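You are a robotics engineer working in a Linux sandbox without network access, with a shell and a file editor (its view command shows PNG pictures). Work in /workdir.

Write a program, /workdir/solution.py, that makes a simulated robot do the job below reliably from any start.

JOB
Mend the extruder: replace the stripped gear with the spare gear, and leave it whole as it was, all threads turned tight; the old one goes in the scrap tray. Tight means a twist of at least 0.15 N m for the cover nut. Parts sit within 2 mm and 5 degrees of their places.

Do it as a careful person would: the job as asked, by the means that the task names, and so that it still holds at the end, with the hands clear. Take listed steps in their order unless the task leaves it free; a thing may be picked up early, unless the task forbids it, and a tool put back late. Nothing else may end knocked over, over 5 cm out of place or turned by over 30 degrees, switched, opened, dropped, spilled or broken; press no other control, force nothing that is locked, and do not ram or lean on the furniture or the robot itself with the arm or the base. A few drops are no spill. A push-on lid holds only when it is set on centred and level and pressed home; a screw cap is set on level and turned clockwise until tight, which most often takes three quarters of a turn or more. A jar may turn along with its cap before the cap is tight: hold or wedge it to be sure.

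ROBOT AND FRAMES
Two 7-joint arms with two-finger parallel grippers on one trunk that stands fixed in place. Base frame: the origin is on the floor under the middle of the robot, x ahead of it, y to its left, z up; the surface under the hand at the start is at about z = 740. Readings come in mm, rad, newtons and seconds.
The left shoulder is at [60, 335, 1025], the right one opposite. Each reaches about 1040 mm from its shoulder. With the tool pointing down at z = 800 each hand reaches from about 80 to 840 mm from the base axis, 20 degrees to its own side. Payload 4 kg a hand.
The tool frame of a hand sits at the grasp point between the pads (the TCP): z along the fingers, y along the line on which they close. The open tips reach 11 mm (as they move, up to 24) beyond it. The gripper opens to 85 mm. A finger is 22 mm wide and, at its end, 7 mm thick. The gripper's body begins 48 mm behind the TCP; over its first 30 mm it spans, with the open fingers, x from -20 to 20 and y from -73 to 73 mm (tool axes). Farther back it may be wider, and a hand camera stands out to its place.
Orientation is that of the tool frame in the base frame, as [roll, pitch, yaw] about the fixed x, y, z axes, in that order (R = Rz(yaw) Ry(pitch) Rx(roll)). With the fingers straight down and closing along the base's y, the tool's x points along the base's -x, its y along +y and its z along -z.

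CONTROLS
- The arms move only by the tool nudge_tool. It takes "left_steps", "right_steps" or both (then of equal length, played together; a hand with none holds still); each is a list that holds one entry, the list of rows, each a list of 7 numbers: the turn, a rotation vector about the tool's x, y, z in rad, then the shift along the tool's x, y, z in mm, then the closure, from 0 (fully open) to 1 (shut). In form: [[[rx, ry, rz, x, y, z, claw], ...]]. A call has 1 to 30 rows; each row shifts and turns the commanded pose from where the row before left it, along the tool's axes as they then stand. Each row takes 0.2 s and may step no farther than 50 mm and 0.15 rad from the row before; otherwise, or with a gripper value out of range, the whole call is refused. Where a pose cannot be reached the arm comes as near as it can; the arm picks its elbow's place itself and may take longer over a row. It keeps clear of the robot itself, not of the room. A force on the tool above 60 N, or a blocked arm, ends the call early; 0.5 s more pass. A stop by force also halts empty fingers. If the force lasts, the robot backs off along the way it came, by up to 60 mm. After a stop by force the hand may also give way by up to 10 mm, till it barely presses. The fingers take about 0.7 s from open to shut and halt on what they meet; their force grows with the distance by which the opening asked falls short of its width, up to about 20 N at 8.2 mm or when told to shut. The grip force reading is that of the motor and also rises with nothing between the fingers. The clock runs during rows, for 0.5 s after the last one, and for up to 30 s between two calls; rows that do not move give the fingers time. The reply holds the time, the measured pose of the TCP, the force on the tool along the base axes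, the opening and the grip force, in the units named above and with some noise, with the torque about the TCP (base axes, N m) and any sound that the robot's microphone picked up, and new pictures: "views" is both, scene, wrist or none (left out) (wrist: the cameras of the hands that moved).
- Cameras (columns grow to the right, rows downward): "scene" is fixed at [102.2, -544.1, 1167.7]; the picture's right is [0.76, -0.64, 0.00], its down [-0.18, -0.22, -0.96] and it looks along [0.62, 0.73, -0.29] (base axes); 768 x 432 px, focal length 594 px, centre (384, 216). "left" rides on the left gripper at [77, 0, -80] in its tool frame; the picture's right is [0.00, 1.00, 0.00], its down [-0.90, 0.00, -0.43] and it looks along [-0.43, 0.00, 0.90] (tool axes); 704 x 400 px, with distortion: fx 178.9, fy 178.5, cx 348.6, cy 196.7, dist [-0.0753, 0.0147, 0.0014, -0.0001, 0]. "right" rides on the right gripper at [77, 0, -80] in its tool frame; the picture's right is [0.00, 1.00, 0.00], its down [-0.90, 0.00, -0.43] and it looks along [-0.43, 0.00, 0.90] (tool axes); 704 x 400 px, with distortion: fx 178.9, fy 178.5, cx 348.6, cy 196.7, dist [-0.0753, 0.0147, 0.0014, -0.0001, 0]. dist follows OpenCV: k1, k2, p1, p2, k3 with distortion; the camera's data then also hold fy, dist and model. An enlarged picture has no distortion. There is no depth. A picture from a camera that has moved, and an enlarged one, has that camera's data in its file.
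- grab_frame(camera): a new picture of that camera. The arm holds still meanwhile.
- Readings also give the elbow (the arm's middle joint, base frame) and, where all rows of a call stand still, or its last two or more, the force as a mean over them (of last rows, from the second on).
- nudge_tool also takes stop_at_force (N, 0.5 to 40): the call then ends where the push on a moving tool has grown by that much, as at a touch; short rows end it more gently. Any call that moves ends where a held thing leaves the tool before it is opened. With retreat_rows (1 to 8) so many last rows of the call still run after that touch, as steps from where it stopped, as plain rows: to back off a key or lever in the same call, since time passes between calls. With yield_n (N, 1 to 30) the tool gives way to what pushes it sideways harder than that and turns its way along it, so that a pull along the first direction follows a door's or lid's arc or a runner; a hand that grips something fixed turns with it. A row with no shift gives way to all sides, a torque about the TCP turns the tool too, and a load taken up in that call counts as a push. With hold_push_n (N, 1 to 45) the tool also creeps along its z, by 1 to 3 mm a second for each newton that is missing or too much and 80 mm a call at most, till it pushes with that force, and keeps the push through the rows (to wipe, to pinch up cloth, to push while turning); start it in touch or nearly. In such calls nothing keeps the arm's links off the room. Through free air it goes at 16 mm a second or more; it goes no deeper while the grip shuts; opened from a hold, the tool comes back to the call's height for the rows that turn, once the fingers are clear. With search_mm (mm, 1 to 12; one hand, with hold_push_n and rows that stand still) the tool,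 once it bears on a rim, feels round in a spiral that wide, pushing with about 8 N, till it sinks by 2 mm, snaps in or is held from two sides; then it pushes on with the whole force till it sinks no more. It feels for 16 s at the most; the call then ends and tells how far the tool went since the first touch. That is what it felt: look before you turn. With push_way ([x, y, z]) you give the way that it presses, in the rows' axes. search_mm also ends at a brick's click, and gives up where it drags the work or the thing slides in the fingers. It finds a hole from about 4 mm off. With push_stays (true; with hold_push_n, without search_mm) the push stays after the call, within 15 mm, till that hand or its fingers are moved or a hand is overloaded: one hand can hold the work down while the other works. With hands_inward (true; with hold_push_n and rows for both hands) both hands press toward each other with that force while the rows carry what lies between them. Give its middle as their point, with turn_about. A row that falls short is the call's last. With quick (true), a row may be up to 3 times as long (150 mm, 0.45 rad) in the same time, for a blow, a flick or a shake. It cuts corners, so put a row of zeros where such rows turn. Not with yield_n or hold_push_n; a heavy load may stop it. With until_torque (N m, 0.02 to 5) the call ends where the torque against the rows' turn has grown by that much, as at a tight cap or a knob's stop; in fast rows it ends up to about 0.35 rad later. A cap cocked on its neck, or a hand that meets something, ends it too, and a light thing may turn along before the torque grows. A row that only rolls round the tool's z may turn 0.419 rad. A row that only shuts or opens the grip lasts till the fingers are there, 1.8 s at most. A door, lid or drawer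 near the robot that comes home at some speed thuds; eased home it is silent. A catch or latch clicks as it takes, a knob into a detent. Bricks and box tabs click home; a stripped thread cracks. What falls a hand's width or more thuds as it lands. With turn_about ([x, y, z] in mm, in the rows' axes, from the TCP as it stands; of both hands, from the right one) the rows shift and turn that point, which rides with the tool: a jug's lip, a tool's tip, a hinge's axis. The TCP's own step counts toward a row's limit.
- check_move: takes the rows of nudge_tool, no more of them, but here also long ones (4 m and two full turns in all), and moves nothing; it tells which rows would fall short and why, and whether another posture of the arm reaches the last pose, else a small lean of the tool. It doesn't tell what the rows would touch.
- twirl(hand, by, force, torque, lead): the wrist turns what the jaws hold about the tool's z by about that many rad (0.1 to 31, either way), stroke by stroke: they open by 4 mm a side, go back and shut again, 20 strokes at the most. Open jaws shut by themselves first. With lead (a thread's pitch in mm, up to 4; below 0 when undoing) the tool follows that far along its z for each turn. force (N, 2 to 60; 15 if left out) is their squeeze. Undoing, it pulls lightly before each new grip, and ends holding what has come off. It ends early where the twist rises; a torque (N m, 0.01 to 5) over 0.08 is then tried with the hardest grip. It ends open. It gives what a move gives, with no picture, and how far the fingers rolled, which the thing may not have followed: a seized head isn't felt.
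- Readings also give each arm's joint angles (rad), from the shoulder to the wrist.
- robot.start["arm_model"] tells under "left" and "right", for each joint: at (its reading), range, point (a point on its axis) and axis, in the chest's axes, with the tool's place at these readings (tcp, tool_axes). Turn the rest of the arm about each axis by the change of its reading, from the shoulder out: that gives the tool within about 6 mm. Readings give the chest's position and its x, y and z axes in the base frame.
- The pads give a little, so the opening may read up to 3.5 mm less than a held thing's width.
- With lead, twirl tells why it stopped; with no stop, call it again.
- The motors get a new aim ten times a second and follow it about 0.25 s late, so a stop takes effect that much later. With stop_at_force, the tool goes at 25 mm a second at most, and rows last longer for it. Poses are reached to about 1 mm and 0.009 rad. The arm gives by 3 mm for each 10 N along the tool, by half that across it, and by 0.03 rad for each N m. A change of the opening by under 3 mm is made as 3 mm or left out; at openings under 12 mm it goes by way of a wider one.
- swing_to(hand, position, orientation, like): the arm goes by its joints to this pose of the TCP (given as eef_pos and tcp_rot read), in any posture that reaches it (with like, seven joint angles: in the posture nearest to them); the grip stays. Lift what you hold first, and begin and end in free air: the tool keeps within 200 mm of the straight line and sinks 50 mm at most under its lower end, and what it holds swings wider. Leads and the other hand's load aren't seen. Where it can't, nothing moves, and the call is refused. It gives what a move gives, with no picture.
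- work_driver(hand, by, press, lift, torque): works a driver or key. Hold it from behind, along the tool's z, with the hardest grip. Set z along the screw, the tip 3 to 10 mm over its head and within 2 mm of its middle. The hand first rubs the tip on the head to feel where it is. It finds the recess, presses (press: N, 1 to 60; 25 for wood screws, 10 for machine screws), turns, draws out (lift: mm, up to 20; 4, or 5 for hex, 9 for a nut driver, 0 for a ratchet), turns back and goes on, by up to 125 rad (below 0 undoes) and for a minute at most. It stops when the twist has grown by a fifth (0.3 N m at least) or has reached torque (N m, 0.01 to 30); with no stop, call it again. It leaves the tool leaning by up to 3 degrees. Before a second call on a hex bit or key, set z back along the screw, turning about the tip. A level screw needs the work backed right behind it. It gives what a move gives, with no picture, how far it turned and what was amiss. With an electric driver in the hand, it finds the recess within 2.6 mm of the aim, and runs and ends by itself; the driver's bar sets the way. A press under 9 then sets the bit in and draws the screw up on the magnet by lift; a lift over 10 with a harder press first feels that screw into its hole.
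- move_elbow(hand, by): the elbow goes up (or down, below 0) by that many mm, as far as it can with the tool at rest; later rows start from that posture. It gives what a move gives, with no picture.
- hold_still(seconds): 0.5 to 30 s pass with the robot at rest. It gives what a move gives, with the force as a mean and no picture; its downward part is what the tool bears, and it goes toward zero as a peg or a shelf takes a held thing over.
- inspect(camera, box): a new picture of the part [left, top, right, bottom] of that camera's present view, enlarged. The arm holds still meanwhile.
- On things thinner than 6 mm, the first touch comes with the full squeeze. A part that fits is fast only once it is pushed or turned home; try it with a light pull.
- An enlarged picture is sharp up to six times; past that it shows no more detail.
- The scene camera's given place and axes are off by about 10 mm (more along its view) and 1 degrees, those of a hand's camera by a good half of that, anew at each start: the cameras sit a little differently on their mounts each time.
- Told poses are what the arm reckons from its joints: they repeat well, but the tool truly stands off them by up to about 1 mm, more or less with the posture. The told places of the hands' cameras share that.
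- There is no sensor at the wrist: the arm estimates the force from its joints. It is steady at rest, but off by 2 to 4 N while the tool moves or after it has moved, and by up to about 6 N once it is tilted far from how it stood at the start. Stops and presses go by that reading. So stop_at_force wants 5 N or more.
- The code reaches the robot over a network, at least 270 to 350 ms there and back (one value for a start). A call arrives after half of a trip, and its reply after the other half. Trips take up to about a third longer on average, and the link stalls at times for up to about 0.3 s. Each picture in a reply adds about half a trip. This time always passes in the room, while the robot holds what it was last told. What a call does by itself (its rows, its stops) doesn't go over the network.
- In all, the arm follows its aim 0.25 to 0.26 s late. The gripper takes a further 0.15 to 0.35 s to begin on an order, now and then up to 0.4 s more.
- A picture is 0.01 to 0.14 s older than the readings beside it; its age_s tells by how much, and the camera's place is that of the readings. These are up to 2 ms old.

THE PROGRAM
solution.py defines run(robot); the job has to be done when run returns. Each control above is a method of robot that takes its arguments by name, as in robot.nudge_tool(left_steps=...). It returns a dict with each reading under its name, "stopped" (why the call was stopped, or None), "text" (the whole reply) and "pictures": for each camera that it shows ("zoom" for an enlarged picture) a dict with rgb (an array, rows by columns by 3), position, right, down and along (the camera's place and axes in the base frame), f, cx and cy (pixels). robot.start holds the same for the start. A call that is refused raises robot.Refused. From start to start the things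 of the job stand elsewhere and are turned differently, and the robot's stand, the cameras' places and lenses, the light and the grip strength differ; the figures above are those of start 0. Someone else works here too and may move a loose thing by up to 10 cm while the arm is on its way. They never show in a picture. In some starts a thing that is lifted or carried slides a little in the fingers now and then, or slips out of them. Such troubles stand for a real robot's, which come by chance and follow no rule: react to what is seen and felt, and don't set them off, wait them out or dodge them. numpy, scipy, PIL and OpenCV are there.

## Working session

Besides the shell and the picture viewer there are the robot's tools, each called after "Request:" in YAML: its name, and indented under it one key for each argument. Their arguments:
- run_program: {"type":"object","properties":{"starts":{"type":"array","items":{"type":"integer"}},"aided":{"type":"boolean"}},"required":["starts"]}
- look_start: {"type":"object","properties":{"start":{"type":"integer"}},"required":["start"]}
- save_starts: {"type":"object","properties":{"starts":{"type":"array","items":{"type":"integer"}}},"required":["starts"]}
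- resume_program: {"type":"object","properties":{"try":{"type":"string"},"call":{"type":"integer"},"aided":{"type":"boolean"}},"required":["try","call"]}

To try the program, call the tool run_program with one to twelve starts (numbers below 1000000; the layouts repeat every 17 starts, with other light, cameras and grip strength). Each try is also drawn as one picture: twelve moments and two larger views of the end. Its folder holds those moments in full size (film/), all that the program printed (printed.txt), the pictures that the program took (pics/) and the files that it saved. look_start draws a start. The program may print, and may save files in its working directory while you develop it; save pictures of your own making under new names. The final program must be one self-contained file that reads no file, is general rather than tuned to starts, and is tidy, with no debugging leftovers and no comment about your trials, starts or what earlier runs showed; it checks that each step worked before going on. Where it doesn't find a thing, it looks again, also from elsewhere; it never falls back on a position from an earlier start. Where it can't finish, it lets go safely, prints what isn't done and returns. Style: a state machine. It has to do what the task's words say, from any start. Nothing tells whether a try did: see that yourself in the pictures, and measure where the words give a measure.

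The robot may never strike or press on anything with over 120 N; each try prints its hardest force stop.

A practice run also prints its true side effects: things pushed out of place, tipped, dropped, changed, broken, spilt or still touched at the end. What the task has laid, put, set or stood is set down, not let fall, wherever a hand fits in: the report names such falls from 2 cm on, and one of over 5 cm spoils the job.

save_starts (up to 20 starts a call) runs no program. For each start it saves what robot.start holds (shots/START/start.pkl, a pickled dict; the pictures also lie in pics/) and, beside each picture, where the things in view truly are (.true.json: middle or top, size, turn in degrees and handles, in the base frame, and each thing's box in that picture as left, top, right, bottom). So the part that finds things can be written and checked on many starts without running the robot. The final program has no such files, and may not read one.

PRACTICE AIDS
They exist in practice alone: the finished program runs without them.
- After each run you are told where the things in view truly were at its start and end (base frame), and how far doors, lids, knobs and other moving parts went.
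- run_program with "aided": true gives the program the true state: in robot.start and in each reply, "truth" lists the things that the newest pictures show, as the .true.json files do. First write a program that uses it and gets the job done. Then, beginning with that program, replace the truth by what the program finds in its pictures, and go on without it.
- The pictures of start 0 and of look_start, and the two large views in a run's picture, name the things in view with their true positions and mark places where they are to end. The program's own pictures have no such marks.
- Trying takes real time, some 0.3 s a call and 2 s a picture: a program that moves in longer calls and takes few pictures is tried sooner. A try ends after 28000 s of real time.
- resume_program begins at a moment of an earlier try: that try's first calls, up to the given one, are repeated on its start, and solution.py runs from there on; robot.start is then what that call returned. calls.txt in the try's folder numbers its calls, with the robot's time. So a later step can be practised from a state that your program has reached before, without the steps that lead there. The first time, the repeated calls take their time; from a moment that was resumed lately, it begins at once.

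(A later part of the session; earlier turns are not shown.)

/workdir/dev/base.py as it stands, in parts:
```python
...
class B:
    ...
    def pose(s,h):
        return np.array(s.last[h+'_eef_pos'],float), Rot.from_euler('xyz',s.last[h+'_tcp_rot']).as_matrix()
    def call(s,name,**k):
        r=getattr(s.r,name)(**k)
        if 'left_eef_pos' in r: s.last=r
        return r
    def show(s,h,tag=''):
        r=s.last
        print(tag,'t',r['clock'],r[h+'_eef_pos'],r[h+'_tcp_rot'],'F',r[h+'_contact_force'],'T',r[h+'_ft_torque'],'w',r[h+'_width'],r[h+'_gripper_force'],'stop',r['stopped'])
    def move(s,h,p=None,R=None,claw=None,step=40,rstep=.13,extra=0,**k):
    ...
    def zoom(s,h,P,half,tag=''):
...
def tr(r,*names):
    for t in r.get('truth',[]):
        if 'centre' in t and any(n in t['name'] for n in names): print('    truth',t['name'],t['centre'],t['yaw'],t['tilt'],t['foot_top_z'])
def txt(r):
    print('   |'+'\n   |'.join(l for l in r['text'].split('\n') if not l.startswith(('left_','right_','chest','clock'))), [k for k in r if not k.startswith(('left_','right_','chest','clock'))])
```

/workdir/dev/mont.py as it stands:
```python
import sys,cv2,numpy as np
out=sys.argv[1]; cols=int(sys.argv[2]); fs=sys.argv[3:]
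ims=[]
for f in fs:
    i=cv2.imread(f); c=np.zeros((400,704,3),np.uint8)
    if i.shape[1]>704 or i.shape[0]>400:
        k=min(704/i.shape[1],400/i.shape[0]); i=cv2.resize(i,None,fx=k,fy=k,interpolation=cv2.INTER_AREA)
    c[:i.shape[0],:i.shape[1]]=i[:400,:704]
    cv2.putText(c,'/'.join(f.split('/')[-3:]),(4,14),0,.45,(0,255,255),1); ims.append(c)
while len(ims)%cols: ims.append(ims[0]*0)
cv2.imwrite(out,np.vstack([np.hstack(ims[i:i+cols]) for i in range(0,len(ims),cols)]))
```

Request:
run_program:
  starts: [0]
  aided: true

```text
start 0: the program ran to its end; ended at 98 s after 29 calls; force stops 0; side effects: none; picture: runs/003_start0/film.png
truly, at the start (base frame, mm): spare gear middle [706.0, -97.0, 759.0], turned -147.0 degrees; extruder cover middle [631.0, 23.0, 825.0], turned -90.0 degrees; cover nut middle [631.0, 68.0, 837.0], turned -90.0 degrees; cover nut middle [631.0, -22.0, 837.0], turned -90.0 degrees; stripped gear middle [631.0, 13.0, 808.0], turned -84.0 degrees; scrap tray top [594.0, 160.0, 744.0], turned -10.0 degrees; yellow fuse middle [605.0, -274.0, 756.0], turned -90.0 degrees; blue motor driver middle [657.0, -274.0, 759.0], turned -90.0 degrees; wireless module middle [605.0, -364.0, 754.0], turned -90.0 degrees; gold motor driver middle [657.0, -319.0, 759.0], turned -90.0 degrees; scrap tray middle [594.0, 160.0, 749.0], turned 170.0 degrees; blue motor driver middle [657.0, -364.0, 759.0], turned -90.0 degrees
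truly, at the end (base frame, mm): spare gear middle [706.0, -97.0, 759.0], turned -147.0 degrees; extruder cover middle [631.0, 24.0, 825.0], turned -90.0 degrees; cover nut middle [631.0, 69.0, 837.0], turned -90.0 degrees; cover nut middle [631.0, -21.0, 839.0], turned -61.0 degrees; stripped gear middle [631.0, 13.0, 808.0], turned -84.0 degrees; scrap tray top [594.0, 160.0, 744.0], turned -10.0 degrees; scrap tray middle [594.0, 160.0, 749.0], turned 170.0 degrees; extruder leaflet middle [888.0, -8.0, 873.0], turned -87.0 degrees; blue motor driver middle [657.0, -274.0, 759.0], turned -90.0 degrees; yellow fuse middle [605.0, -274.0, 756.0], turned -90.0 degrees; gold motor driver middle [657.0, -319.0, 759.0], turned -90.0 degrees; red fuse middle [605.0, -319.0, 756.0], turned -90.0 degrees; blue motor driver middle [657.0, -364.0, 759.0], turned -90.0 degrees; wireless module middle [605.0, -364.0, 754.0], turned -90.0 degrees; blue motor driver middle [657.0, -409.0, 759.0], turned -90.0 degrees
 [631.1, -22.3, 896.8] [-3.14, -0.004, 3.14] F [-0.4, 0.2, -1.1] T [-0.05, 0.07, 0.0] w 42.5 0.1 stop None
x.3 t 9.4 [631.1, -22.3, 896.8] [-3.14, -0.004, 3.14] F [-0.6, 0.1, -1.0] T [-0.05, 0.06, 0.02] w 42.5 0.0 stop None
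x.3 t 10.5 [630.2, -21.6, 896.9] [-3.14, -0.004, 3.14] F [-0.1, -0.2, -0.9] T [0.02, 0.1, 0.03] w 42.5 0.1 stop None
x.3 t 11.5 [630.2, -21.7, 897.0] [-3.14, -0.004, 3.14] F [0.0, 0.0, -0.6] T [-0.02, 0.12, 0.04] w 42.5 0.0 stop None
x.3 t 12.6 [629.8, -22.5, 896.8] [-3.14, -0.004, 3.14] F [0.0, 0.1, -1.0] T [-0.11, 0.13, 0.01] w 42.5 0.0 stop None
x.3 t 13.6 [629.8, -22.4, 896.8] [-3.14, -0.004, 3.14] F [0.1, 0.2, -1.0] T [-0.14, 0.16, -0.01] w 42.5 0.0 stop None
y.3 t 14.6 [629.8, -22.3, 896.8] [-3.14, -0.004, 3.14] F [0.1, 0.0, -0.9] T [-0.11, 0.16, -0.01] w 42.5 0.0 stop None
y.3 t 15.7 [629.6, -21.1, 897.0] [-3.14, -0.004, 3.14] F [0.1, -0.4, -1.1] T [-0.05, -0.01, 0.03] w 42.5 0.0 stop None
y.3 t 16.6 [629.6, -21.2, 896.9] [-3.14, -0.004, 3.14] F [0.2, -0.2, -0.9] T [-0.06, 0.02, 0.03] w 42.5 0.1 stop None
y.3 t 17.7 [629.6, -21.2, 897.0] [-3.14, -0.004, 3.14] F [0.3, -0.5, -1.1] T [-0.02, 0.02, 0.02] w 42.5 0.0 stop None
y.3 t 18.7 [629.6, -21.2, 896.9] [-3.14, -0.004, 3.14] F [0.1, -0.3, -1.2] T [-0.05, 0.0, 0.03] w 42.5 0.1 stop None
abs t 19.7 [631.8, -21.7, 877.9] [3.134, 0.003, 3.14] F [-0.6, -0.1, 0.0] T [-0.14, -0.18, 0.07] w 42.5 0.1 stop None
abs t 20.7 [630.1, -21.5, 876.1] [-3.135, 0.004, -3.135] F [-0.5, -0.4, -0.5] T [0.06, 0.05, 0.09] w 42.5 0.1 stop None
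abs t 21.7 [630.7, -22.4, 877.3] [-3.141, -0.003, 3.14] F [-1.0, -0.8, -0.5] T [0.07, -0.13, -0.04] w 42.5 0.1 stop None
abs t 22.8 [631.2, -21.5, 876.5] [-3.14, -0.003, 3.14] F [-0.2, -0.3, -0.6] T [0.03, -0.07, 0.07] w 42.5 0.1 stop None
zoom  [291, 186, 409, 252] 1051.9 (397, 704, 3)
abs t 25.0 [631.7, -22.8, 856.1] [3.137, 0.002, 3.14] F [-0.3, 0.3, -0.8] T [-0.18, 0.04, 0.01] w 42.5 0.1 stop None
abs t 26.3 [630.5, -21.4, 856.3] [-3.14, -0.003, 3.14] F [0.0, 0.1, -0.9] T [-0.14, 0.13, 0.04] w 42.5 0.0 stop None
zoom  [291, 202, 409, 269] 1036.6 (397, 704, 3)
twirl t 96.0 [631.7, -21.6, 858.0] [-3.14, 0.011, -2.616] F [0.1, 0.4, -0.3] T [-0.06, 0.12, 0.03] w 34.0 0.0 stop None
   |fingers rolled: -13.09
   |strokes: 5 ['stopped', 'text', 'fingers rolled', 'strokes', 'truth', 'pictures']
    truth cover nut [631.0, 69.0, 837.0] -90.0 0 [830.0, 844.0]
    truth cover nut [631.0, -21.0, 839.0] -61.0 0 [832.0, 846.0]
zoom  [291, 199, 409, 266] 1036.6 (397, 704, 3)
```

```bash
cd /workdir; head -6 runs/003_start0/printed.txt; python3 dev/mont.py dev/m.png 2 runs/003_start0/pics/*zoom.png runs/003_start0/film/0[6]*
```

```text
 t 5.1 [631.6, -21.6, 896.8] [-3.138, -0.005, 3.14] F [-0.9, -0.5, -1.4] T [0.06, -0.07, 0.06] w 42.5 0.0 stop None
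zero t 6.2 [631.1, -22.3, 896.9] [-3.14, -0.004, 3.14] F [-0.5, 0.1, -1.0] T [-0.04, 0.07, 0.02] w 42.5 0.0 stop None
zero t 7.2 [631.1, -22.3, 896.8] [-3.14, -0.004, 3.14] F [-0.5, 0.1, -1.1] T [-0.04, 0.07, 0.01] w 42.5 0.0 stop None
zero t 8.3 [631.1, -22.3, 896.8] [-3.14, -0.004, 3.14] F [-0.4, 0.2, -1.1] T [-0.05, 0.07, 0.0] w 42.5 0.1 stop None
x.3 t 9.4 [631.1, -22.3, 896.8] [-3.14, -0.004, 3.14] F [-0.6, 0.1, -1.0] T [-0.05, 0.06, 0.02] w 42.5 0.0 stop None
x.3 t 10.5 [630.2, -21.6, 896.9] [-3.14, -0.004, 3.14] F [-0.1, -0.2, -0.9] T [0.02, 0.1, 0.03] w 42.5 0.1 stop None
```

View /workdir/dev/m.png

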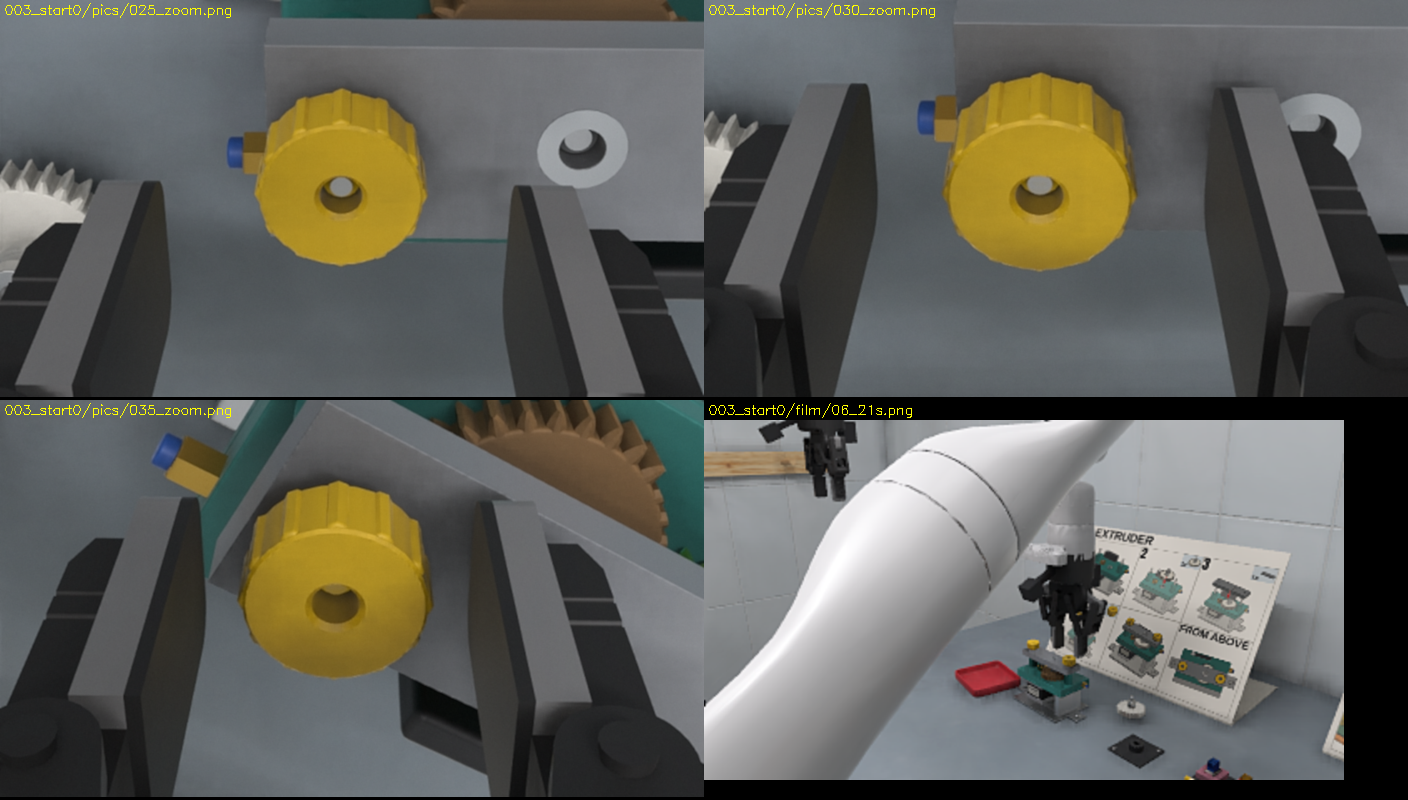

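```bash
cd /workdir; tail -6 runs/003_start0/calls.txt; cat dev/base.py > solution.py; cat >> solution.py <<'E'
def run(robot):
    b=B(robot)
    c=np.array([631,23,825.]); n=np.array([631,-22,837.])
    h='right'
    for i in range(5):
        r=b.call('twirl',hand=h,by=-31,lead=-1.0); b.show(h,'twirl'); txt(r)
        w=r[h+'_width']
        r=b.call('grab_frame',camera=h); tr(r,'nut','cover')
        if w<27: break
    b.zoom(h,n,59)
    b.claw[h]=1.0
    p,R=b.pose(h)
    r=b.move(h,p+[0,0,25]); b.show(h)
    r=b.call('grab_frame',camera=h); tr(r,'nut','cover')
    b.zoom(h,n,80)
E
```

```text
24 26.6 s grab_frame
25 27.1 s inspect
26 96.0 s twirl
27 96.3 s grab_frame
28 96.8 s grab_frame
29 97.4 s inspect
```

Request:
resume_program:
  try: "003_start0"
  call: 26
  aided: true

```text
start 0: the program ran to its end; ended at 236 s after 10 calls; force stops 0; side effects: ex nut1 is still touched; picture: runs/004_start0/film.png
truly, at the start (base frame, mm): spare gear middle [706.0, -97.0, 759.0], turned -147.0 degrees; extruder cover middle [631.0, 23.0, 825.0], turned -90.0 degrees; cover nut middle [631.0, 68.0, 837.0], turned -90.0 degrees; cover nut middle [631.0, -22.0, 837.0], turned -90.0 degrees; stripped gear middle [631.0, 13.0, 808.0], turned -84.0 degrees; scrap tray top [594.0, 160.0, 744.0], turned -10.0 degrees; yellow fuse middle [605.0, -274.0, 756.0], turned -90.0 degrees; blue motor driver middle [657.0, -274.0, 759.0], turned -90.0 degrees; wireless module middle [605.0, -364.0, 754.0], turned -90.0 degrees; gold motor driver middle [657.0, -319.0, 759.0], turned -90.0 degrees; scrap tray middle [594.0, 160.0, 749.0], turned 170.0 degrees; blue motor driver middle [657.0, -364.0, 759.0], turned -90.0 degrees
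truly, at the end (base frame, mm): spare gear middle [706.0, -97.0, 759.0], turned -147.0 degrees; extruder cover middle [631.0, 24.0, 825.0], turned -90.0 degrees; cover nut middle [631.0, 69.0, 837.0], turned -90.0 degrees; cover nut middle [631.0, -22.0, 872.0], turned -83.0 degrees; stripped gear middle [631.0, 13.0, 808.0], turned -84.0 degrees; scrap tray top [594.0, 160.0, 744.0], turned -10.0 degrees; scrap tray middle [594.0, 160.0, 749.0], turned 170.0 degrees; extruder leaflet middle [888.0, -8.0, 873.0], turned -87.0 degrees; blue motor driver middle [657.0, -274.0, 759.0], turned -90.0 degrees; yellow fuse middle [605.0, -274.0, 756.0], turned -90.0 degrees; gold motor driver middle [657.0, -319.0, 759.0], turned -90.0 degrees; red fuse middle [605.0, -319.0, 756.0], turned -90.0 degrees; blue motor driver middle [657.0, -364.0, 759.0], turned -90.0 degrees; wireless module middle [605.0, -364.0, 754.0], turned -90.0 degrees; blue motor driver middle [657.0, -409.0, 759.0], turned -90.0 degrees
twirl t 164.6 [631.1, -22.1, 860.4] [3.131, 0.005, -2.798] F [-0.7, 0.4, -0.9] T [-0.12, -0.04, 0.09] w 34.0 0.1 stop None
   |fingers rolled: -12.392
   |strokes: 5 ['stopped', 'text', 'fingers rolled', 'strokes', 'truth', 'pictures']
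    truth extruder cover [631.0, 24.0, 825.0] -90.0 0 [820.0, 830.0]
    truth cover nut [631.0, 69.0, 837.0] -90.0 0 [830.0, 844.0]
    truth cover nut [631.0, -22.0, 840.0] -75.0 0 [833.0, 847.0]
twirl t 231.8 [631.6, -22.3, 866.9] [3.129, 0.005, -2.798] F [-0.6, -0.6, -2.2] T [0.02, 0.04, -0.01] w 21.8 19.2 stop it has come off its thread and is still held
   |fingers rolled: -12.566
   |strokes: 5
   |stopped: it has come off its thread and is still held ['stopped', 'text', 'fingers rolled', 'strokes', 'truth', 'pictures']
    truth extruder cover [631.0, 24.0, 825.0] -90.0 0 [820.0, 830.0]
    truth cover nut [631.0, 69.0, 837.0] -90.0 0 [830.0, 844.0]
    truth cover nut [631.0, -22.0, 847.0] -83.0 0 [840.0, 854.0]
zoom  [291, 193, 409, 259] 1049.8 (397, 704, 3)
 t 234.3 [631.3, -22.5, 892.0] [3.129, 0.004, -2.798] F [0.0, -0.5, -1.6] T [0.09, 0.06, -0.01] w 21.8 20.0 stop None
    truth extruder cover [631.0, 24.0, 825.0] -90.0 0 [820.0, 830.0]
    truth cover nut [631.0, 69.0, 837.0] -90.0 0 [830.0, 844.0]
    truth cover nut [632.0, -22.0, 872.0] -83.0 0 [865.0, 879.0]
zoom  [269, 164, 429, 254] 770.2 (397, 704, 3)
```

```bash
cd /workdir; tail -4 runs/004_start0/calls.txt; cat > dev/base.py <<'E'
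import numpy as np, cv2, pickle, time
from scipy.spatial.transform import Rotation as Rot
np.set_printoptions(precision=2,suppress=True,linewidth=150)
def down(yaw=0.0, tilt=0.0):
    return Rot.from_euler('z',yaw).as_matrix()@np.diag([-1.,1,-1])@Rot.from_euler('y',tilt).as_matrix()
class B:
    def __init__(s,robot):
        s.r=robot; s.last=robot.start; s.claw={'left':0.,'right':0.}; s.cmd={}
        if 'left_eef_pos' not in s.last: s.call('hold_still',seconds=.5)
        for h in s.claw: s.sync(h)
    def sync(s,h): s.cmd[h]=s.pose(h)
    def pose(s,h):
        return np.array(s.last[h+'_eef_pos'],float), Rot.from_euler('xyz',s.last[h+'_tcp_rot']).as_matrix()
    def call(s,name,**k):
        r=getattr(s.r,name)(**k)
        if 'left_eef_pos' in r: s.last=r
        if name=='twirl': s.sync(k['hand'])
        return r
    def show(s,h,tag=''):
        r=s.last
        print(tag,'t',r['clock'],r[h+'_eef_pos'],r[h+'_tcp_rot'],'F',r[h+'_contact_force'],'T',r[h+'_ft_torque'],'w',r[h+'_width'],r[h+'_gripper_force'],'j7',r[h+'_joint angles'][6],'stop',r['stopped'])
    def move(s,h,p=None,R=None,claw=None,step=40,rstep=.13,extra=0,**k):
        p0,R0=s.cmd[h]
        p=p0 if p is None else np.array(p,float); R=R0 if R is None else R
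        if claw is not None: s.claw[h]=claw
        rv=Rot.from_matrix(R0.T@R).as_rotvec()
        n=int(max(1,np.ceil(np.linalg.norm(p-p0)/step),np.ceil(np.linalg.norm(rv)/rstep)))
        rows=[];Rc=R0
        for i in range(n):
            rows.append([*(rv/n),*(Rc.T@(p-p0)/n),s.claw[h]]); Rc=Rc@Rot.from_rotvec(rv/n).as_matrix()
        rows+=[[0,0,0,0,0,0,s.claw[h]]]*extra
        rows=[[float(x) for x in r] for r in rows]
        s.cmd[h]=(p,R)
        for i in range(0,len(rows),30):
            r=s.call('nudge_tool',**{h+'_steps':[rows[i:i+30]]},**k)
            if r['stopped']: s.sync(h); break
        if 'hold_push_n' in k or np.linalg.norm(s.pose(h)[0]-p)>6: s.sync(h)
        return r
    def rel(s,h,d,**k): return s.move(h,s.cmd[h][0]+np.array(d,float),**k)
    def zoom(s,h,P,half,tag=''):
        r0=s.call('grab_frame',camera=h); pic=r0['pictures'][h]
        d=np.array(P)-pic['position']; c=np.array([d@pic['right'],d@pic['down'],d@pic['along']])
        uv=cv2.projectPoints(c[None],np.zeros(3),np.zeros(3),np.array([[pic['f'],0,pic['cx']],[0,pic.get('fy',pic['f']),pic['cy']],[0,0,1]]),np.array(pic.get('dist',np.zeros(5))))[0].ravel()
        box=[int(uv[0]-half),int(uv[1]-half*.565),int(uv[0]+half),int(uv[1]+half*.565)]
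        r=s.call('inspect',camera=h,box=box)
        return r0
def find(truth,name):
    return [t for t in truth if t['name']==name and 'centre' in t]
def tr(r,*names):
    for t in r.get('truth',[]):
        if 'centre' in t and any(n in t['name'] for n in names): print('    truth',t['name'],t['centre'],t['yaw'],t['tilt'],t['foot_top_z'])
def txt(r):
    print('   |'+' | '.join(l for l in r['text'].split('\n') if not l.startswith(('left_','right_','chest','clock'))))
E
cat dev/base.py > solution.py; cat >> solution.py <<'E'
def run(robot):
    b=B(robot)
    c=np.array([631,23,825.]); n=np.array([631,-22,837.])
    h='right'; b.claw[h]=1.
    b.move(h,[500,-100,892],down()); b.show(h)
    b.move(h,[500,-100,785]); b.show(h)
    r=b.move(h,[500,-100,755],step=3,stop_at_force=6); b.show(h,'down'); txt(r)
    b.call('hold_still',seconds=.5); b.show(h)
    b.move(h); b.show(h,'zero')
    tr(b.zoom(h,b.pose(h)[0]-[0,0,15],59),'nut')
    b.move(h,claw=.55); b.show(h,'open')
    b.rel(h,[0,0,60]); b.show(h)
    tr(b.zoom(h,[500,-100,750],59),'nut')
    b.move(h,[450,-250,950])
    h='left'; n=np.array([631,69,837.])
    b.move(h,n+[0,0,60],down(),claw=.5); b.show(h)
    b.move(h,n+[0,0,19]); b.show(h)
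    for i in range(5):
        r=b.call('twirl',hand=h,by=-31,lead=-1.0); b.show(h,'twirl'); txt(r)
        if r['stopped']: break
    b.claw[h]=1.
    b.rel(h,[0,0,30]); b.show(h)
    b.move(h,[500,100,892],down()); b.show(h)
    b.move(h,[500,100,785]); b.show(h)
    r=b.move(h,[500,100,755],step=3,stop_at_force=6); b.show(h,'down'); txt(r)
    b.move(h,claw=.55); b.show(h,'open')
    b.rel(h,[0,0,60]); b.show(h)
    b.move(h,[500,100,950]); b.show(h)
    b.move(h,[600,23,900],claw=0); b.show(h)
    tr(b.zoom(h,c,90),'nut','cover')
    b.move(h,[631,23,900],down(-1.57)); b.show(h)
    tr(b.zoom(h,c,120),'nut','cover')
E
```

```text
33 234.3 s nudge_tool
34 234.6 s grab_frame
35 235.1 s grab_frame
36 235.6 s inspect
```

Request:
resume_program:
  try: "004_start0"
  call: 33
  aided: true

```text
start 0: the program ran to its end; ended at 472 s after 30 calls; force stops 0; side effects: none; picture: runs/005_start0/film.png
truly, at the start (base frame, mm): spare gear middle [706.0, -97.0, 759.0], turned -147.0 degrees; extruder cover middle [631.0, 23.0, 825.0], turned -90.0 degrees; cover nut middle [631.0, 68.0, 837.0], turned -90.0 degrees; cover nut middle [631.0, -22.0, 837.0], turned -90.0 degrees; stripped gear middle [631.0, 13.0, 808.0], turned -84.0 degrees; scrap tray top [594.0, 160.0, 744.0], turned -10.0 degrees; yellow fuse middle [605.0, -274.0, 756.0], turned -90.0 degrees; blue motor driver middle [657.0, -274.0, 759.0], turned -90.0 degrees; wireless module middle [605.0, -364.0, 754.0], turned -90.0 degrees; gold motor driver middle [657.0, -319.0, 759.0], turned -90.0 degrees; scrap tray middle [594.0, 160.0, 749.0], turned 170.0 degrees; blue motor driver middle [657.0, -364.0, 759.0], turned -90.0 degrees
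truly, at the end (base frame, mm): spare gear middle [706.0, -97.0, 759.0], turned -147.0 degrees; extruder cover middle [631.0, 23.0, 825.0], turned -90.0 degrees; cover nut middle [500.0, 99.0, 747.0], turned 78.0 degrees; cover nut middle [500.0, -99.0, 747.0], turned -103.0 degrees; stripped gear middle [631.0, 13.0, 808.0], turned -84.0 degrees; scrap tray top [594.0, 160.0, 744.0], turned -10.0 degrees; scrap tray middle [594.0, 160.0, 749.0], turned 170.0 degrees; yellow fuse middle [605.0, -274.0, 756.0], turned -90.0 degrees; extruder leaflet middle [888.0, -8.0, 873.0], turned -87.0 degrees; wireless module middle [605.0, -364.0, 754.0], turned -90.0 degrees; blue motor driver middle [657.0, -274.0, 759.0], turned -90.0 degrees; gold motor driver middle [657.0, -319.0, 759.0], turned -90.0 degrees; blue motor driver middle [657.0, -409.0, 759.0], turned -90.0 degrees
ne
twirl t 316.9 [631.1, 69.0, 857.9] [-3.14, 0.01, 2.264] F [0.4, -0.1, 0.7] T [0.13, -0.01, 0.04] w 34.0 0.1 j7 -2.443 stop None
   |fingers rolled: -14.835 | strokes: 5
twirl t 386.1 [631.1, 68.8, 860.3] [3.138, 0.01, 2.606] F [1.9, -0.9, 1.4] T [0.22, 0.31, 0.16] w 34.0 0.1 j7 -2.756 stop None
   |fingers rolled: -12.915 | strokes: 5
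twirl t 452.2 [630.7, 68.3, 868.2] [3.131, 0.012, 2.604] F [1.3, 0.0, 0.5] T [0.12, 0.17, 0.06] w 21.8 19.8 j7 -2.763 stop it has come off its thread and is still held
   |fingers rolled: -12.566 | strokes: 5 | stopped: it has come off its thread and is still held
 t 453.2 [630.4, 68.4, 897.6] [3.129, 0.012, 2.606] F [0.8, 0.4, 1.2] T [-0.01, 0.08, 0.06] w 21.8 19.4 j7 -2.779 stop None
 t 455.0 [499.8, 99.3, 891.3] [3.138, 0.002, -3.14] F [0.9, -0.7, 1.1] T [0.25, 0.14, -0.02] w 21.8 19.6 j7 -3.04 stop None
 t 456.5 [500.5, 100.1, 784.0] [3.14, 0.0, -3.14] F [1.0, -0.7, 1.2] T [0.31, 0.21, 0.18] w 21.8 19.5 j7 -2.885 stop None
down t 459.0 [500.3, 99.7, 767.8] [3.14, 0.0, -3.14] F [0.3, 0.2, 1.7] T [0.16, 0.0, 0.07] w 21.8 19.5 j7 -2.871 stop stopped in row 8 (left hand): the force on the tool changed by as much as was asked; the commanded pose now lies on the row's line, as far along as the tool got
   |left joints allow a turn about the tool's z of: [6.283, -0.349] | stopped in row 8 (left hand): the force on the tool changed by as much as was asked; the commanded pose now lies on the row's line, as far along as the tool got
open t 460.8 [500.3, 99.6, 767.8] [3.14, 0.0, -3.14] F [0.4, -0.1, 1.0] T [0.16, -0.01, 0.06] w 38.8 0.0 j7 -2.871 stop None
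 t 462.0 [499.9, 100.0, 827.8] [3.14, 0.002, -3.14] F [0.8, -0.8, 1.2] T [0.24, 0.27, 0.06] w 38.8 0.1 j7 -2.936 stop None
 t 463.8 [500.0, 100.2, 949.9] [3.14, 0.002, -3.14] F [0.5, -1.2, 0.4] T [0.24, -0.01, 0.05] w 38.8 0.1 j7 -3.021 stop None
 t 466.3 [599.6, 22.8, 899.5] [3.137, 0.002, -3.14] F [-0.6, 0.9, 1.4] T [0.02, -0.13, -0.13] w 85.3 0.1 j7 -3.061 stop None
    truth extruder cover [631.0, 23.0, 825.0] -90.0 0 [820.0, 830.0]
    truth cover nut [500.0, 99.0, 747.0] 78.0 0 [740.0, 754.0]
    truth cover nut [500.0, -99.0, 747.0] -103.0 0 [740.0, 754.0]
 t 470.6 [631.2, 23.8, 900.0] [-3.138, 0.0, 1.571] F [0.2, -0.1, 1.7] T [0.03, 0.07, 0.03] w 85.3 0.1 j7 -1.581 stop None
    truth extruder cover [631.0, 23.0, 825.0] -90.0 0 [820.0, 830.0]
    truth cover nut [500.0, 99.0, 747.0] 78.0 0 [740.0, 754.0]
    truth cover nut [500.0, -99.0, 747.0] -103.0 0 [740.0, 754.0]
```

```bash
cd /workdir; head -16 runs/005_start0/printed.txt | cut -c1-220; tail -9 runs/005_start0/calls.txt; python3 dev/mont.py dev/m.png 2 runs/005_start0/pics/*zoom.png runs/004_start0/pics/*zoom.png
```

```text
 t 236.1 [499.5, -100.7, 892.4] [-3.14, -0.002, 3.14] F [-0.8, 0.3, -0.6] T [-0.21, -0.01, -0.01] w 21.8 19.8 j7 2.3 stop None
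 t 237.5 [500.4, -99.9, 785.1] [-3.14, 0.0, -3.14] F [-0.3, -0.6, -1.4] T [0.05, 0.0, 0.12] w 21.8 19.7 j7 2.211 stop None
down t 239.9 [500.3, -99.7, 767.6] [-3.14, -0.002, -3.14] F [-0.3, -0.8, -0.1] T [0.07, 0.09, 0.02] w 21.8 20.0 j7 2.194 stop stopped in row 8 (right hand): the force on the tool changed by as much as was asked; the comm
   |right joints allow a turn about the tool's z of: [6.283, -1.222] | stopped in row 8 (right hand): the force on the tool changed by as much as was asked; the commanded pose now lies on the row's line, as far along as 
 t 241.2 [500.4, -99.7, 767.6] [-3.14, -0.002, -3.14] F [-0.1, -0.6, -0.3] T [0.05, 0.08, 0.03] w 21.8 19.8 j7 2.194 stop None
zero t 242.3 [500.4, -99.7, 767.6] [-3.14, -0.002, -3.14] F [-0.2, -0.5, -0.6] T [0.04, 0.06, 0.04] w 21.8 19.6 j7 2.194 stop None
    truth cover nut [631.0, 69.0, 837.0] -90.0 0 [830.0, 844.0]
    truth cover nut [500.0, -99.0, 747.0] -103.0 1 [740.0, 754.0]
open t 244.9 [500.4, -99.7, 767.6] [-3.14, -0.002, -3.14] F [-0.3, -0.9, -0.8] T [0.1, 0.05, 0.04] w 38.8 0.1 j7 2.194 stop None
 t 246.4 [499.6, -99.8, 827.8] [3.142, 0.004, -3.138] F [-0.7, -0.1, -0.8] T [-0.09, 0.02, -0.12] w 38.8 0.1 j7 2.239 stop None
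    truth cover nut [631.0, 69.0, 837.0] -90.0 0 [830.0, 844.0]
    truth cover nut [500.0, -99.0, 747.0] -103.0 0 [740.0, 754.0]
 t 252.4 [630.9, 67.8, 896.3] [-3.14, -0.002, -3.138] F [0.6, -0.2, -0.2] T [0.15, 0.01, -0.04] w 43.2 0.0 j7 2.4 stop None
 t 253.6 [630.8, 69.0, 855.8] [-3.14, -0.002, 3.138] F [1.0, -1.0, 1.9] T [0.07, 0.13, 0.09] w 43.2 0.1 j7 2.384 stop None
twirl t 316.9 [631.1, 69.0, 857.9] [-3.14, 0.01, 2.264] F [0.4, -0.1, 0.7] T [0.13, -0.01, 0.04] w 34.0 0.1 j7 -2.443 stop None
   |fingers rolled: -14.835 | strokes: 5
55 460.8 s nudge_tool
56 462.0 s nudge_tool
57 463.8 s nudge_tool
58 466.3 s nudge_tool
59 466.6 s grab_frame
60 467.1 s inspect
61 470.6 s nudge_tool
62 471.0 s grab_frame
63 471.5 s inspect
```

View /workdir/dev/m.png

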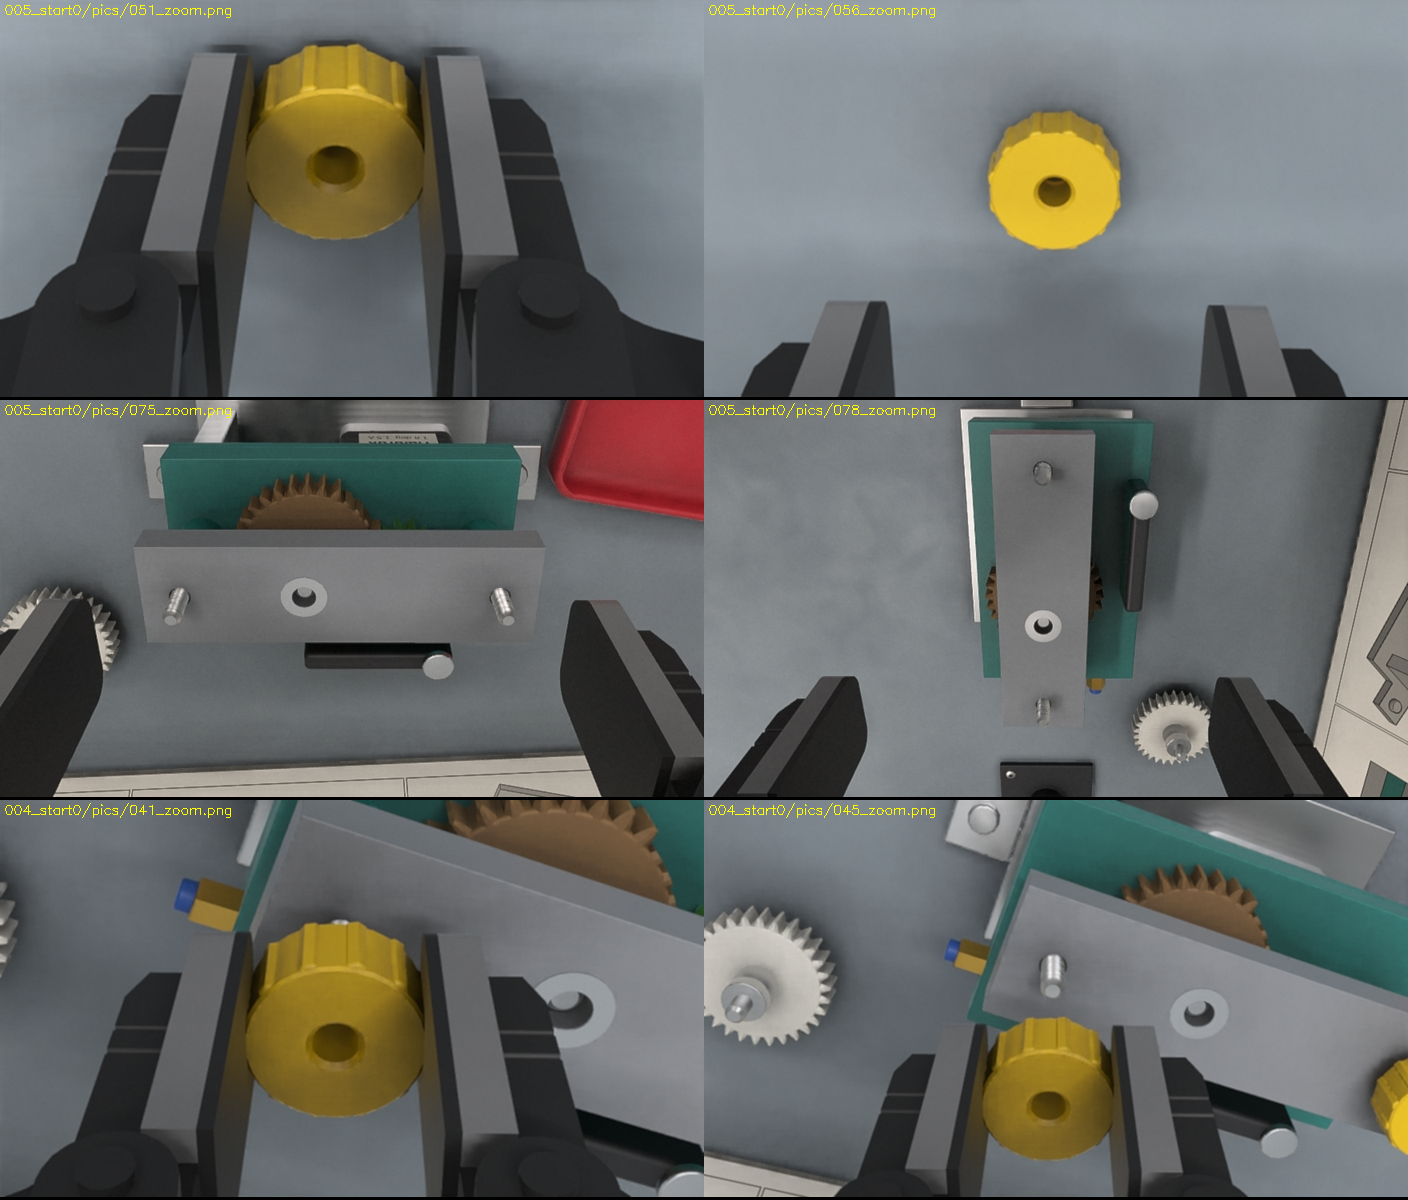

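```bash
cd /workdir; cat dev/base.py > solution.py; cat >> solution.py <<'E'
def run(robot):
    b=B(robot)
    c=np.array([631,23,825.])
    h='left'
    b.move(h,[631,120,850],down(-1.57,-.9)); b.show(h)
    b.zoom(h,c+[10,20,-10],59)
    b.move(h,[631,23,900],down(-1.57),claw=.5); b.show(h)
    b.move(h,[631,23,865]); b.show(h)
    r=b.move(h,[631,23,844.5],step=4,stop_at_force=6); b.show(h)
    b.zoom(h,c,90)
    b.move(h,claw=1.); b.show(h)
    b.rel(h,[0,0,20],step=4,stop_at_force=10); b.show(h)
    b.rel(h,[0,0,30]); b.show(h)
    tr(b.zoom(h,b.pose(h)[0]-[0,0,20],130),'cover','gear')
    b.move(h,[480,200,895]); b.show(h)
    h='right'
    b.move(h,[590,13,900],down(),claw=0); b.show(h)
    tr(b.zoom(h,c-[0,0,15],70),'gear')
    b.move(h,[631,13,880],down()); b.show(h)
    b.zoom(h,c-[0,0,15],80)
    b.move(h,[631,-20,880],down(0,.25)); b.show(h)
    b.zoom(h,c-[0,0,15],80)
    b.move(h,[590,13,830],down(0,-.8)); b.show(h)
    b.zoom(h,c-[0,0,15],80)
    b.move(h,[631,-20,900],down()); b.show(h)
    print(b.last['text'])
E
```

```text
(no output)
```

Request:
resume_program:
  try: "005_start0"
  call: 61
  aided: true

```text
start 0: the program ran to its end; ended at 505 s after 27 calls; force stops 0; side effects: ex cover is still touched; picture: runs/006_start0/film.png
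truly, at the start (base frame, mm): spare gear middle [706.0, -97.0, 759.0], turned -147.0 degrees; extruder cover middle [631.0, 23.0, 825.0], turned -90.0 degrees; cover nut middle [631.0, 68.0, 837.0], turned -90.0 degrees; cover nut middle [631.0, -22.0, 837.0], turned -90.0 degrees; stripped gear middle [631.0, 13.0, 808.0], turned -84.0 degrees; scrap tray top [594.0, 160.0, 744.0], turned -10.0 degrees; yellow fuse middle [605.0, -274.0, 756.0], turned -90.0 degrees; blue motor driver middle [657.0, -274.0, 759.0], turned -90.0 degrees; wireless module middle [605.0, -364.0, 754.0], turned -90.0 degrees; gold motor driver middle [657.0, -319.0, 759.0], turned -90.0 degrees; scrap tray middle [594.0, 160.0, 749.0], turned 170.0 degrees; blue motor driver middle [657.0, -364.0, 759.0], turned -90.0 degrees
truly, at the end (base frame, mm): spare gear middle [706.0, -97.0, 759.0], turned -147.0 degrees; extruder cover middle [480.0, 200.0, 871.0], turned -90.0 degrees; cover nut middle [500.0, 99.0, 747.0], turned 78.0 degrees; cover nut middle [500.0, -99.0, 747.0], turned -103.0 degrees; stripped gear middle [631.0, 13.0, 808.0], turned -84.0 degrees; scrap tray top [594.0, 160.0, 744.0], turned -10.0 degrees; scrap tray middle [594.0, 160.0, 749.0], turned 170.0 degrees; extruder leaflet middle [888.0, -8.0, 873.0], turned -87.0 degrees; blue motor driver middle [657.0, -274.0, 759.0], turned -90.0 degrees; yellow fuse middle [605.0, -274.0, 756.0], turned -90.0 degrees; gold motor driver middle [657.0, -319.0, 759.0], turned -90.0 degrees; red fuse middle [605.0, -319.0, 756.0], turned -90.0 degrees; blue motor driver middle [657.0, -364.0, 759.0], turned -90.0 degrees; wireless module middle [605.0, -364.0, 754.0], turned -90.0 degrees; blue motor driver middle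 [657.0, -409.0, 759.0], turned -90.0 degrees
 j7 -1.569 stop None
 t 479.7 [631.1, 22.4, 844.4] [3.14, 0.003, 1.569] F [1.0, -0.1, 0.4] T [0.12, 0.12, 0.03] w 42.5 0.1 j7 -1.553 stop None
 t 482.3 [631.3, 22.6, 844.7] [3.138, 0.003, 1.569] F [1.0, -0.2, 0.6] T [0.13, 0.11, 0.03] w 32.0 19.4 j7 -1.552 stop None
 t 484.1 [631.3, 22.5, 864.5] [3.138, 0.003, 1.569] F [1.1, -0.8, -0.4] T [0.22, -0.01, 0.03] w 32.0 19.5 j7 -1.567 stop None
 t 485.3 [630.8, 23.1, 894.9] [3.138, 0.003, 1.569] F [0.9, -0.7, 0.8] T [0.17, -0.02, 0.01] w 32.0 20.1 j7 -1.593 stop None
    truth spare gear [706.0, -97.0, 759.0] -147.0 0 [740.0, 778.0]
    truth extruder cover [631.0, 23.0, 875.0] -90.0 1 [870.0, 880.0]
    truth cover nut [500.0, 99.0, 747.0] 78.0 0 [740.0, 754.0]
    truth cover nut [500.0, -99.0, 747.0] -103.0 0 [740.0, 754.0]
    truth stripped gear [631.0, 13.0, 808.0] -84.0 0 [789.0, 827.0]
 t 488.5 [479.6, 199.5, 894.7] [3.14, 0.003, 1.569] F [1.1, -0.6, 1.5] T [0.18, 0.12, 0.09] w 32.0 20.1 j7 -0.932 stop None
 t 491.0 [590.1, 13.8, 899.4] [-3.14, 0.0, -3.141] F [-0.8, -0.8, -1.1] T [-0.03, -0.08, -0.01] w 85.3 0.0 j7 2.311 stop None
    truth spare gear [706.0, -97.0, 759.0] -147.0 0 [740.0, 778.0]
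    truth stripped gear [631.0, 13.0, 808.0] -84.0 0 [789.0, 827.0]
 t 493.2 [630.2, 12.6, 879.9] [3.14, 0.0, -3.14] F [-0.4, 0.5, -0.6] T [-0.11, 0.01, 0.07] w 85.3 0.2 j7 2.391 stop None
 t 495.7 [630.8, -19.9, 880.0] [3.141, -0.248, 3.14] F [0.0, 0.5, -1.0] T [-0.11, 0.16, 0.11] w 85.3 0.0 j7 2.628 stop None
 t 501.0 [589.9, 13.2, 831.2] [3.141, 0.798, 3.138] F [1.5, -1.3, 1.6] T [0.06, 0.42, 0.07] w 85.3 0.2 j7 0.892 stop None
 t 504.5 [631.2, -19.3, 900.6] [3.14, -0.002, -3.138] F [-0.9, 0.2, -1.5] T [-0.08, -0.05, 0.08] w 85.3 0.0 j7 2.279 stop None
clock: 504.5
left_eef_pos: [480.0, 199.0, 894.6]
left_tcp_rot: [3.14, 0.003, 1.569]
left_contact_force: [1.1, -0.8, 0.9]
left_ft_torque: [0.27, 0.12, 0.03]
left_width: 32.0
left_gripper_force: 19.8
left_joint angles: [1.11, 0.979, 1.546, 1.796, -0.998, 1.426, -0.934]
left_elbow: [226.8, 19.0, 1254.1]
right_eef_pos: [631.2, -19.3, 900.6]
right_tcp_rot: [3.14, -0.002, -3.138]
right_contact_force: [-0.9, 0.2, -1.5]
right_ft_torque: [-0.08, -0.05, 0.08]
right_width: 85.3
right_gripper_force: 0.0
right_joint angles: [0.202, 1.126, -1.045, 0.791, 0.892, 1.552, 2.279]
right_elbow: [431.1, -262.1, 1211.0]
right joints allow a turn about the tool's z of: [5.76, -0.873]
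chest position: [-0.1, -0.1, 1024.8]
chest axes: [[1.0, 0.0, 0.0], [0.0, 1.0, 0.0], [0.0, 0.0, 1.0]]
```

```bash
cd /workdir; python3 dev/mont.py dev/m.png 2 runs/006_start0/pics/*zoom.png
```

```text
(no output)
```

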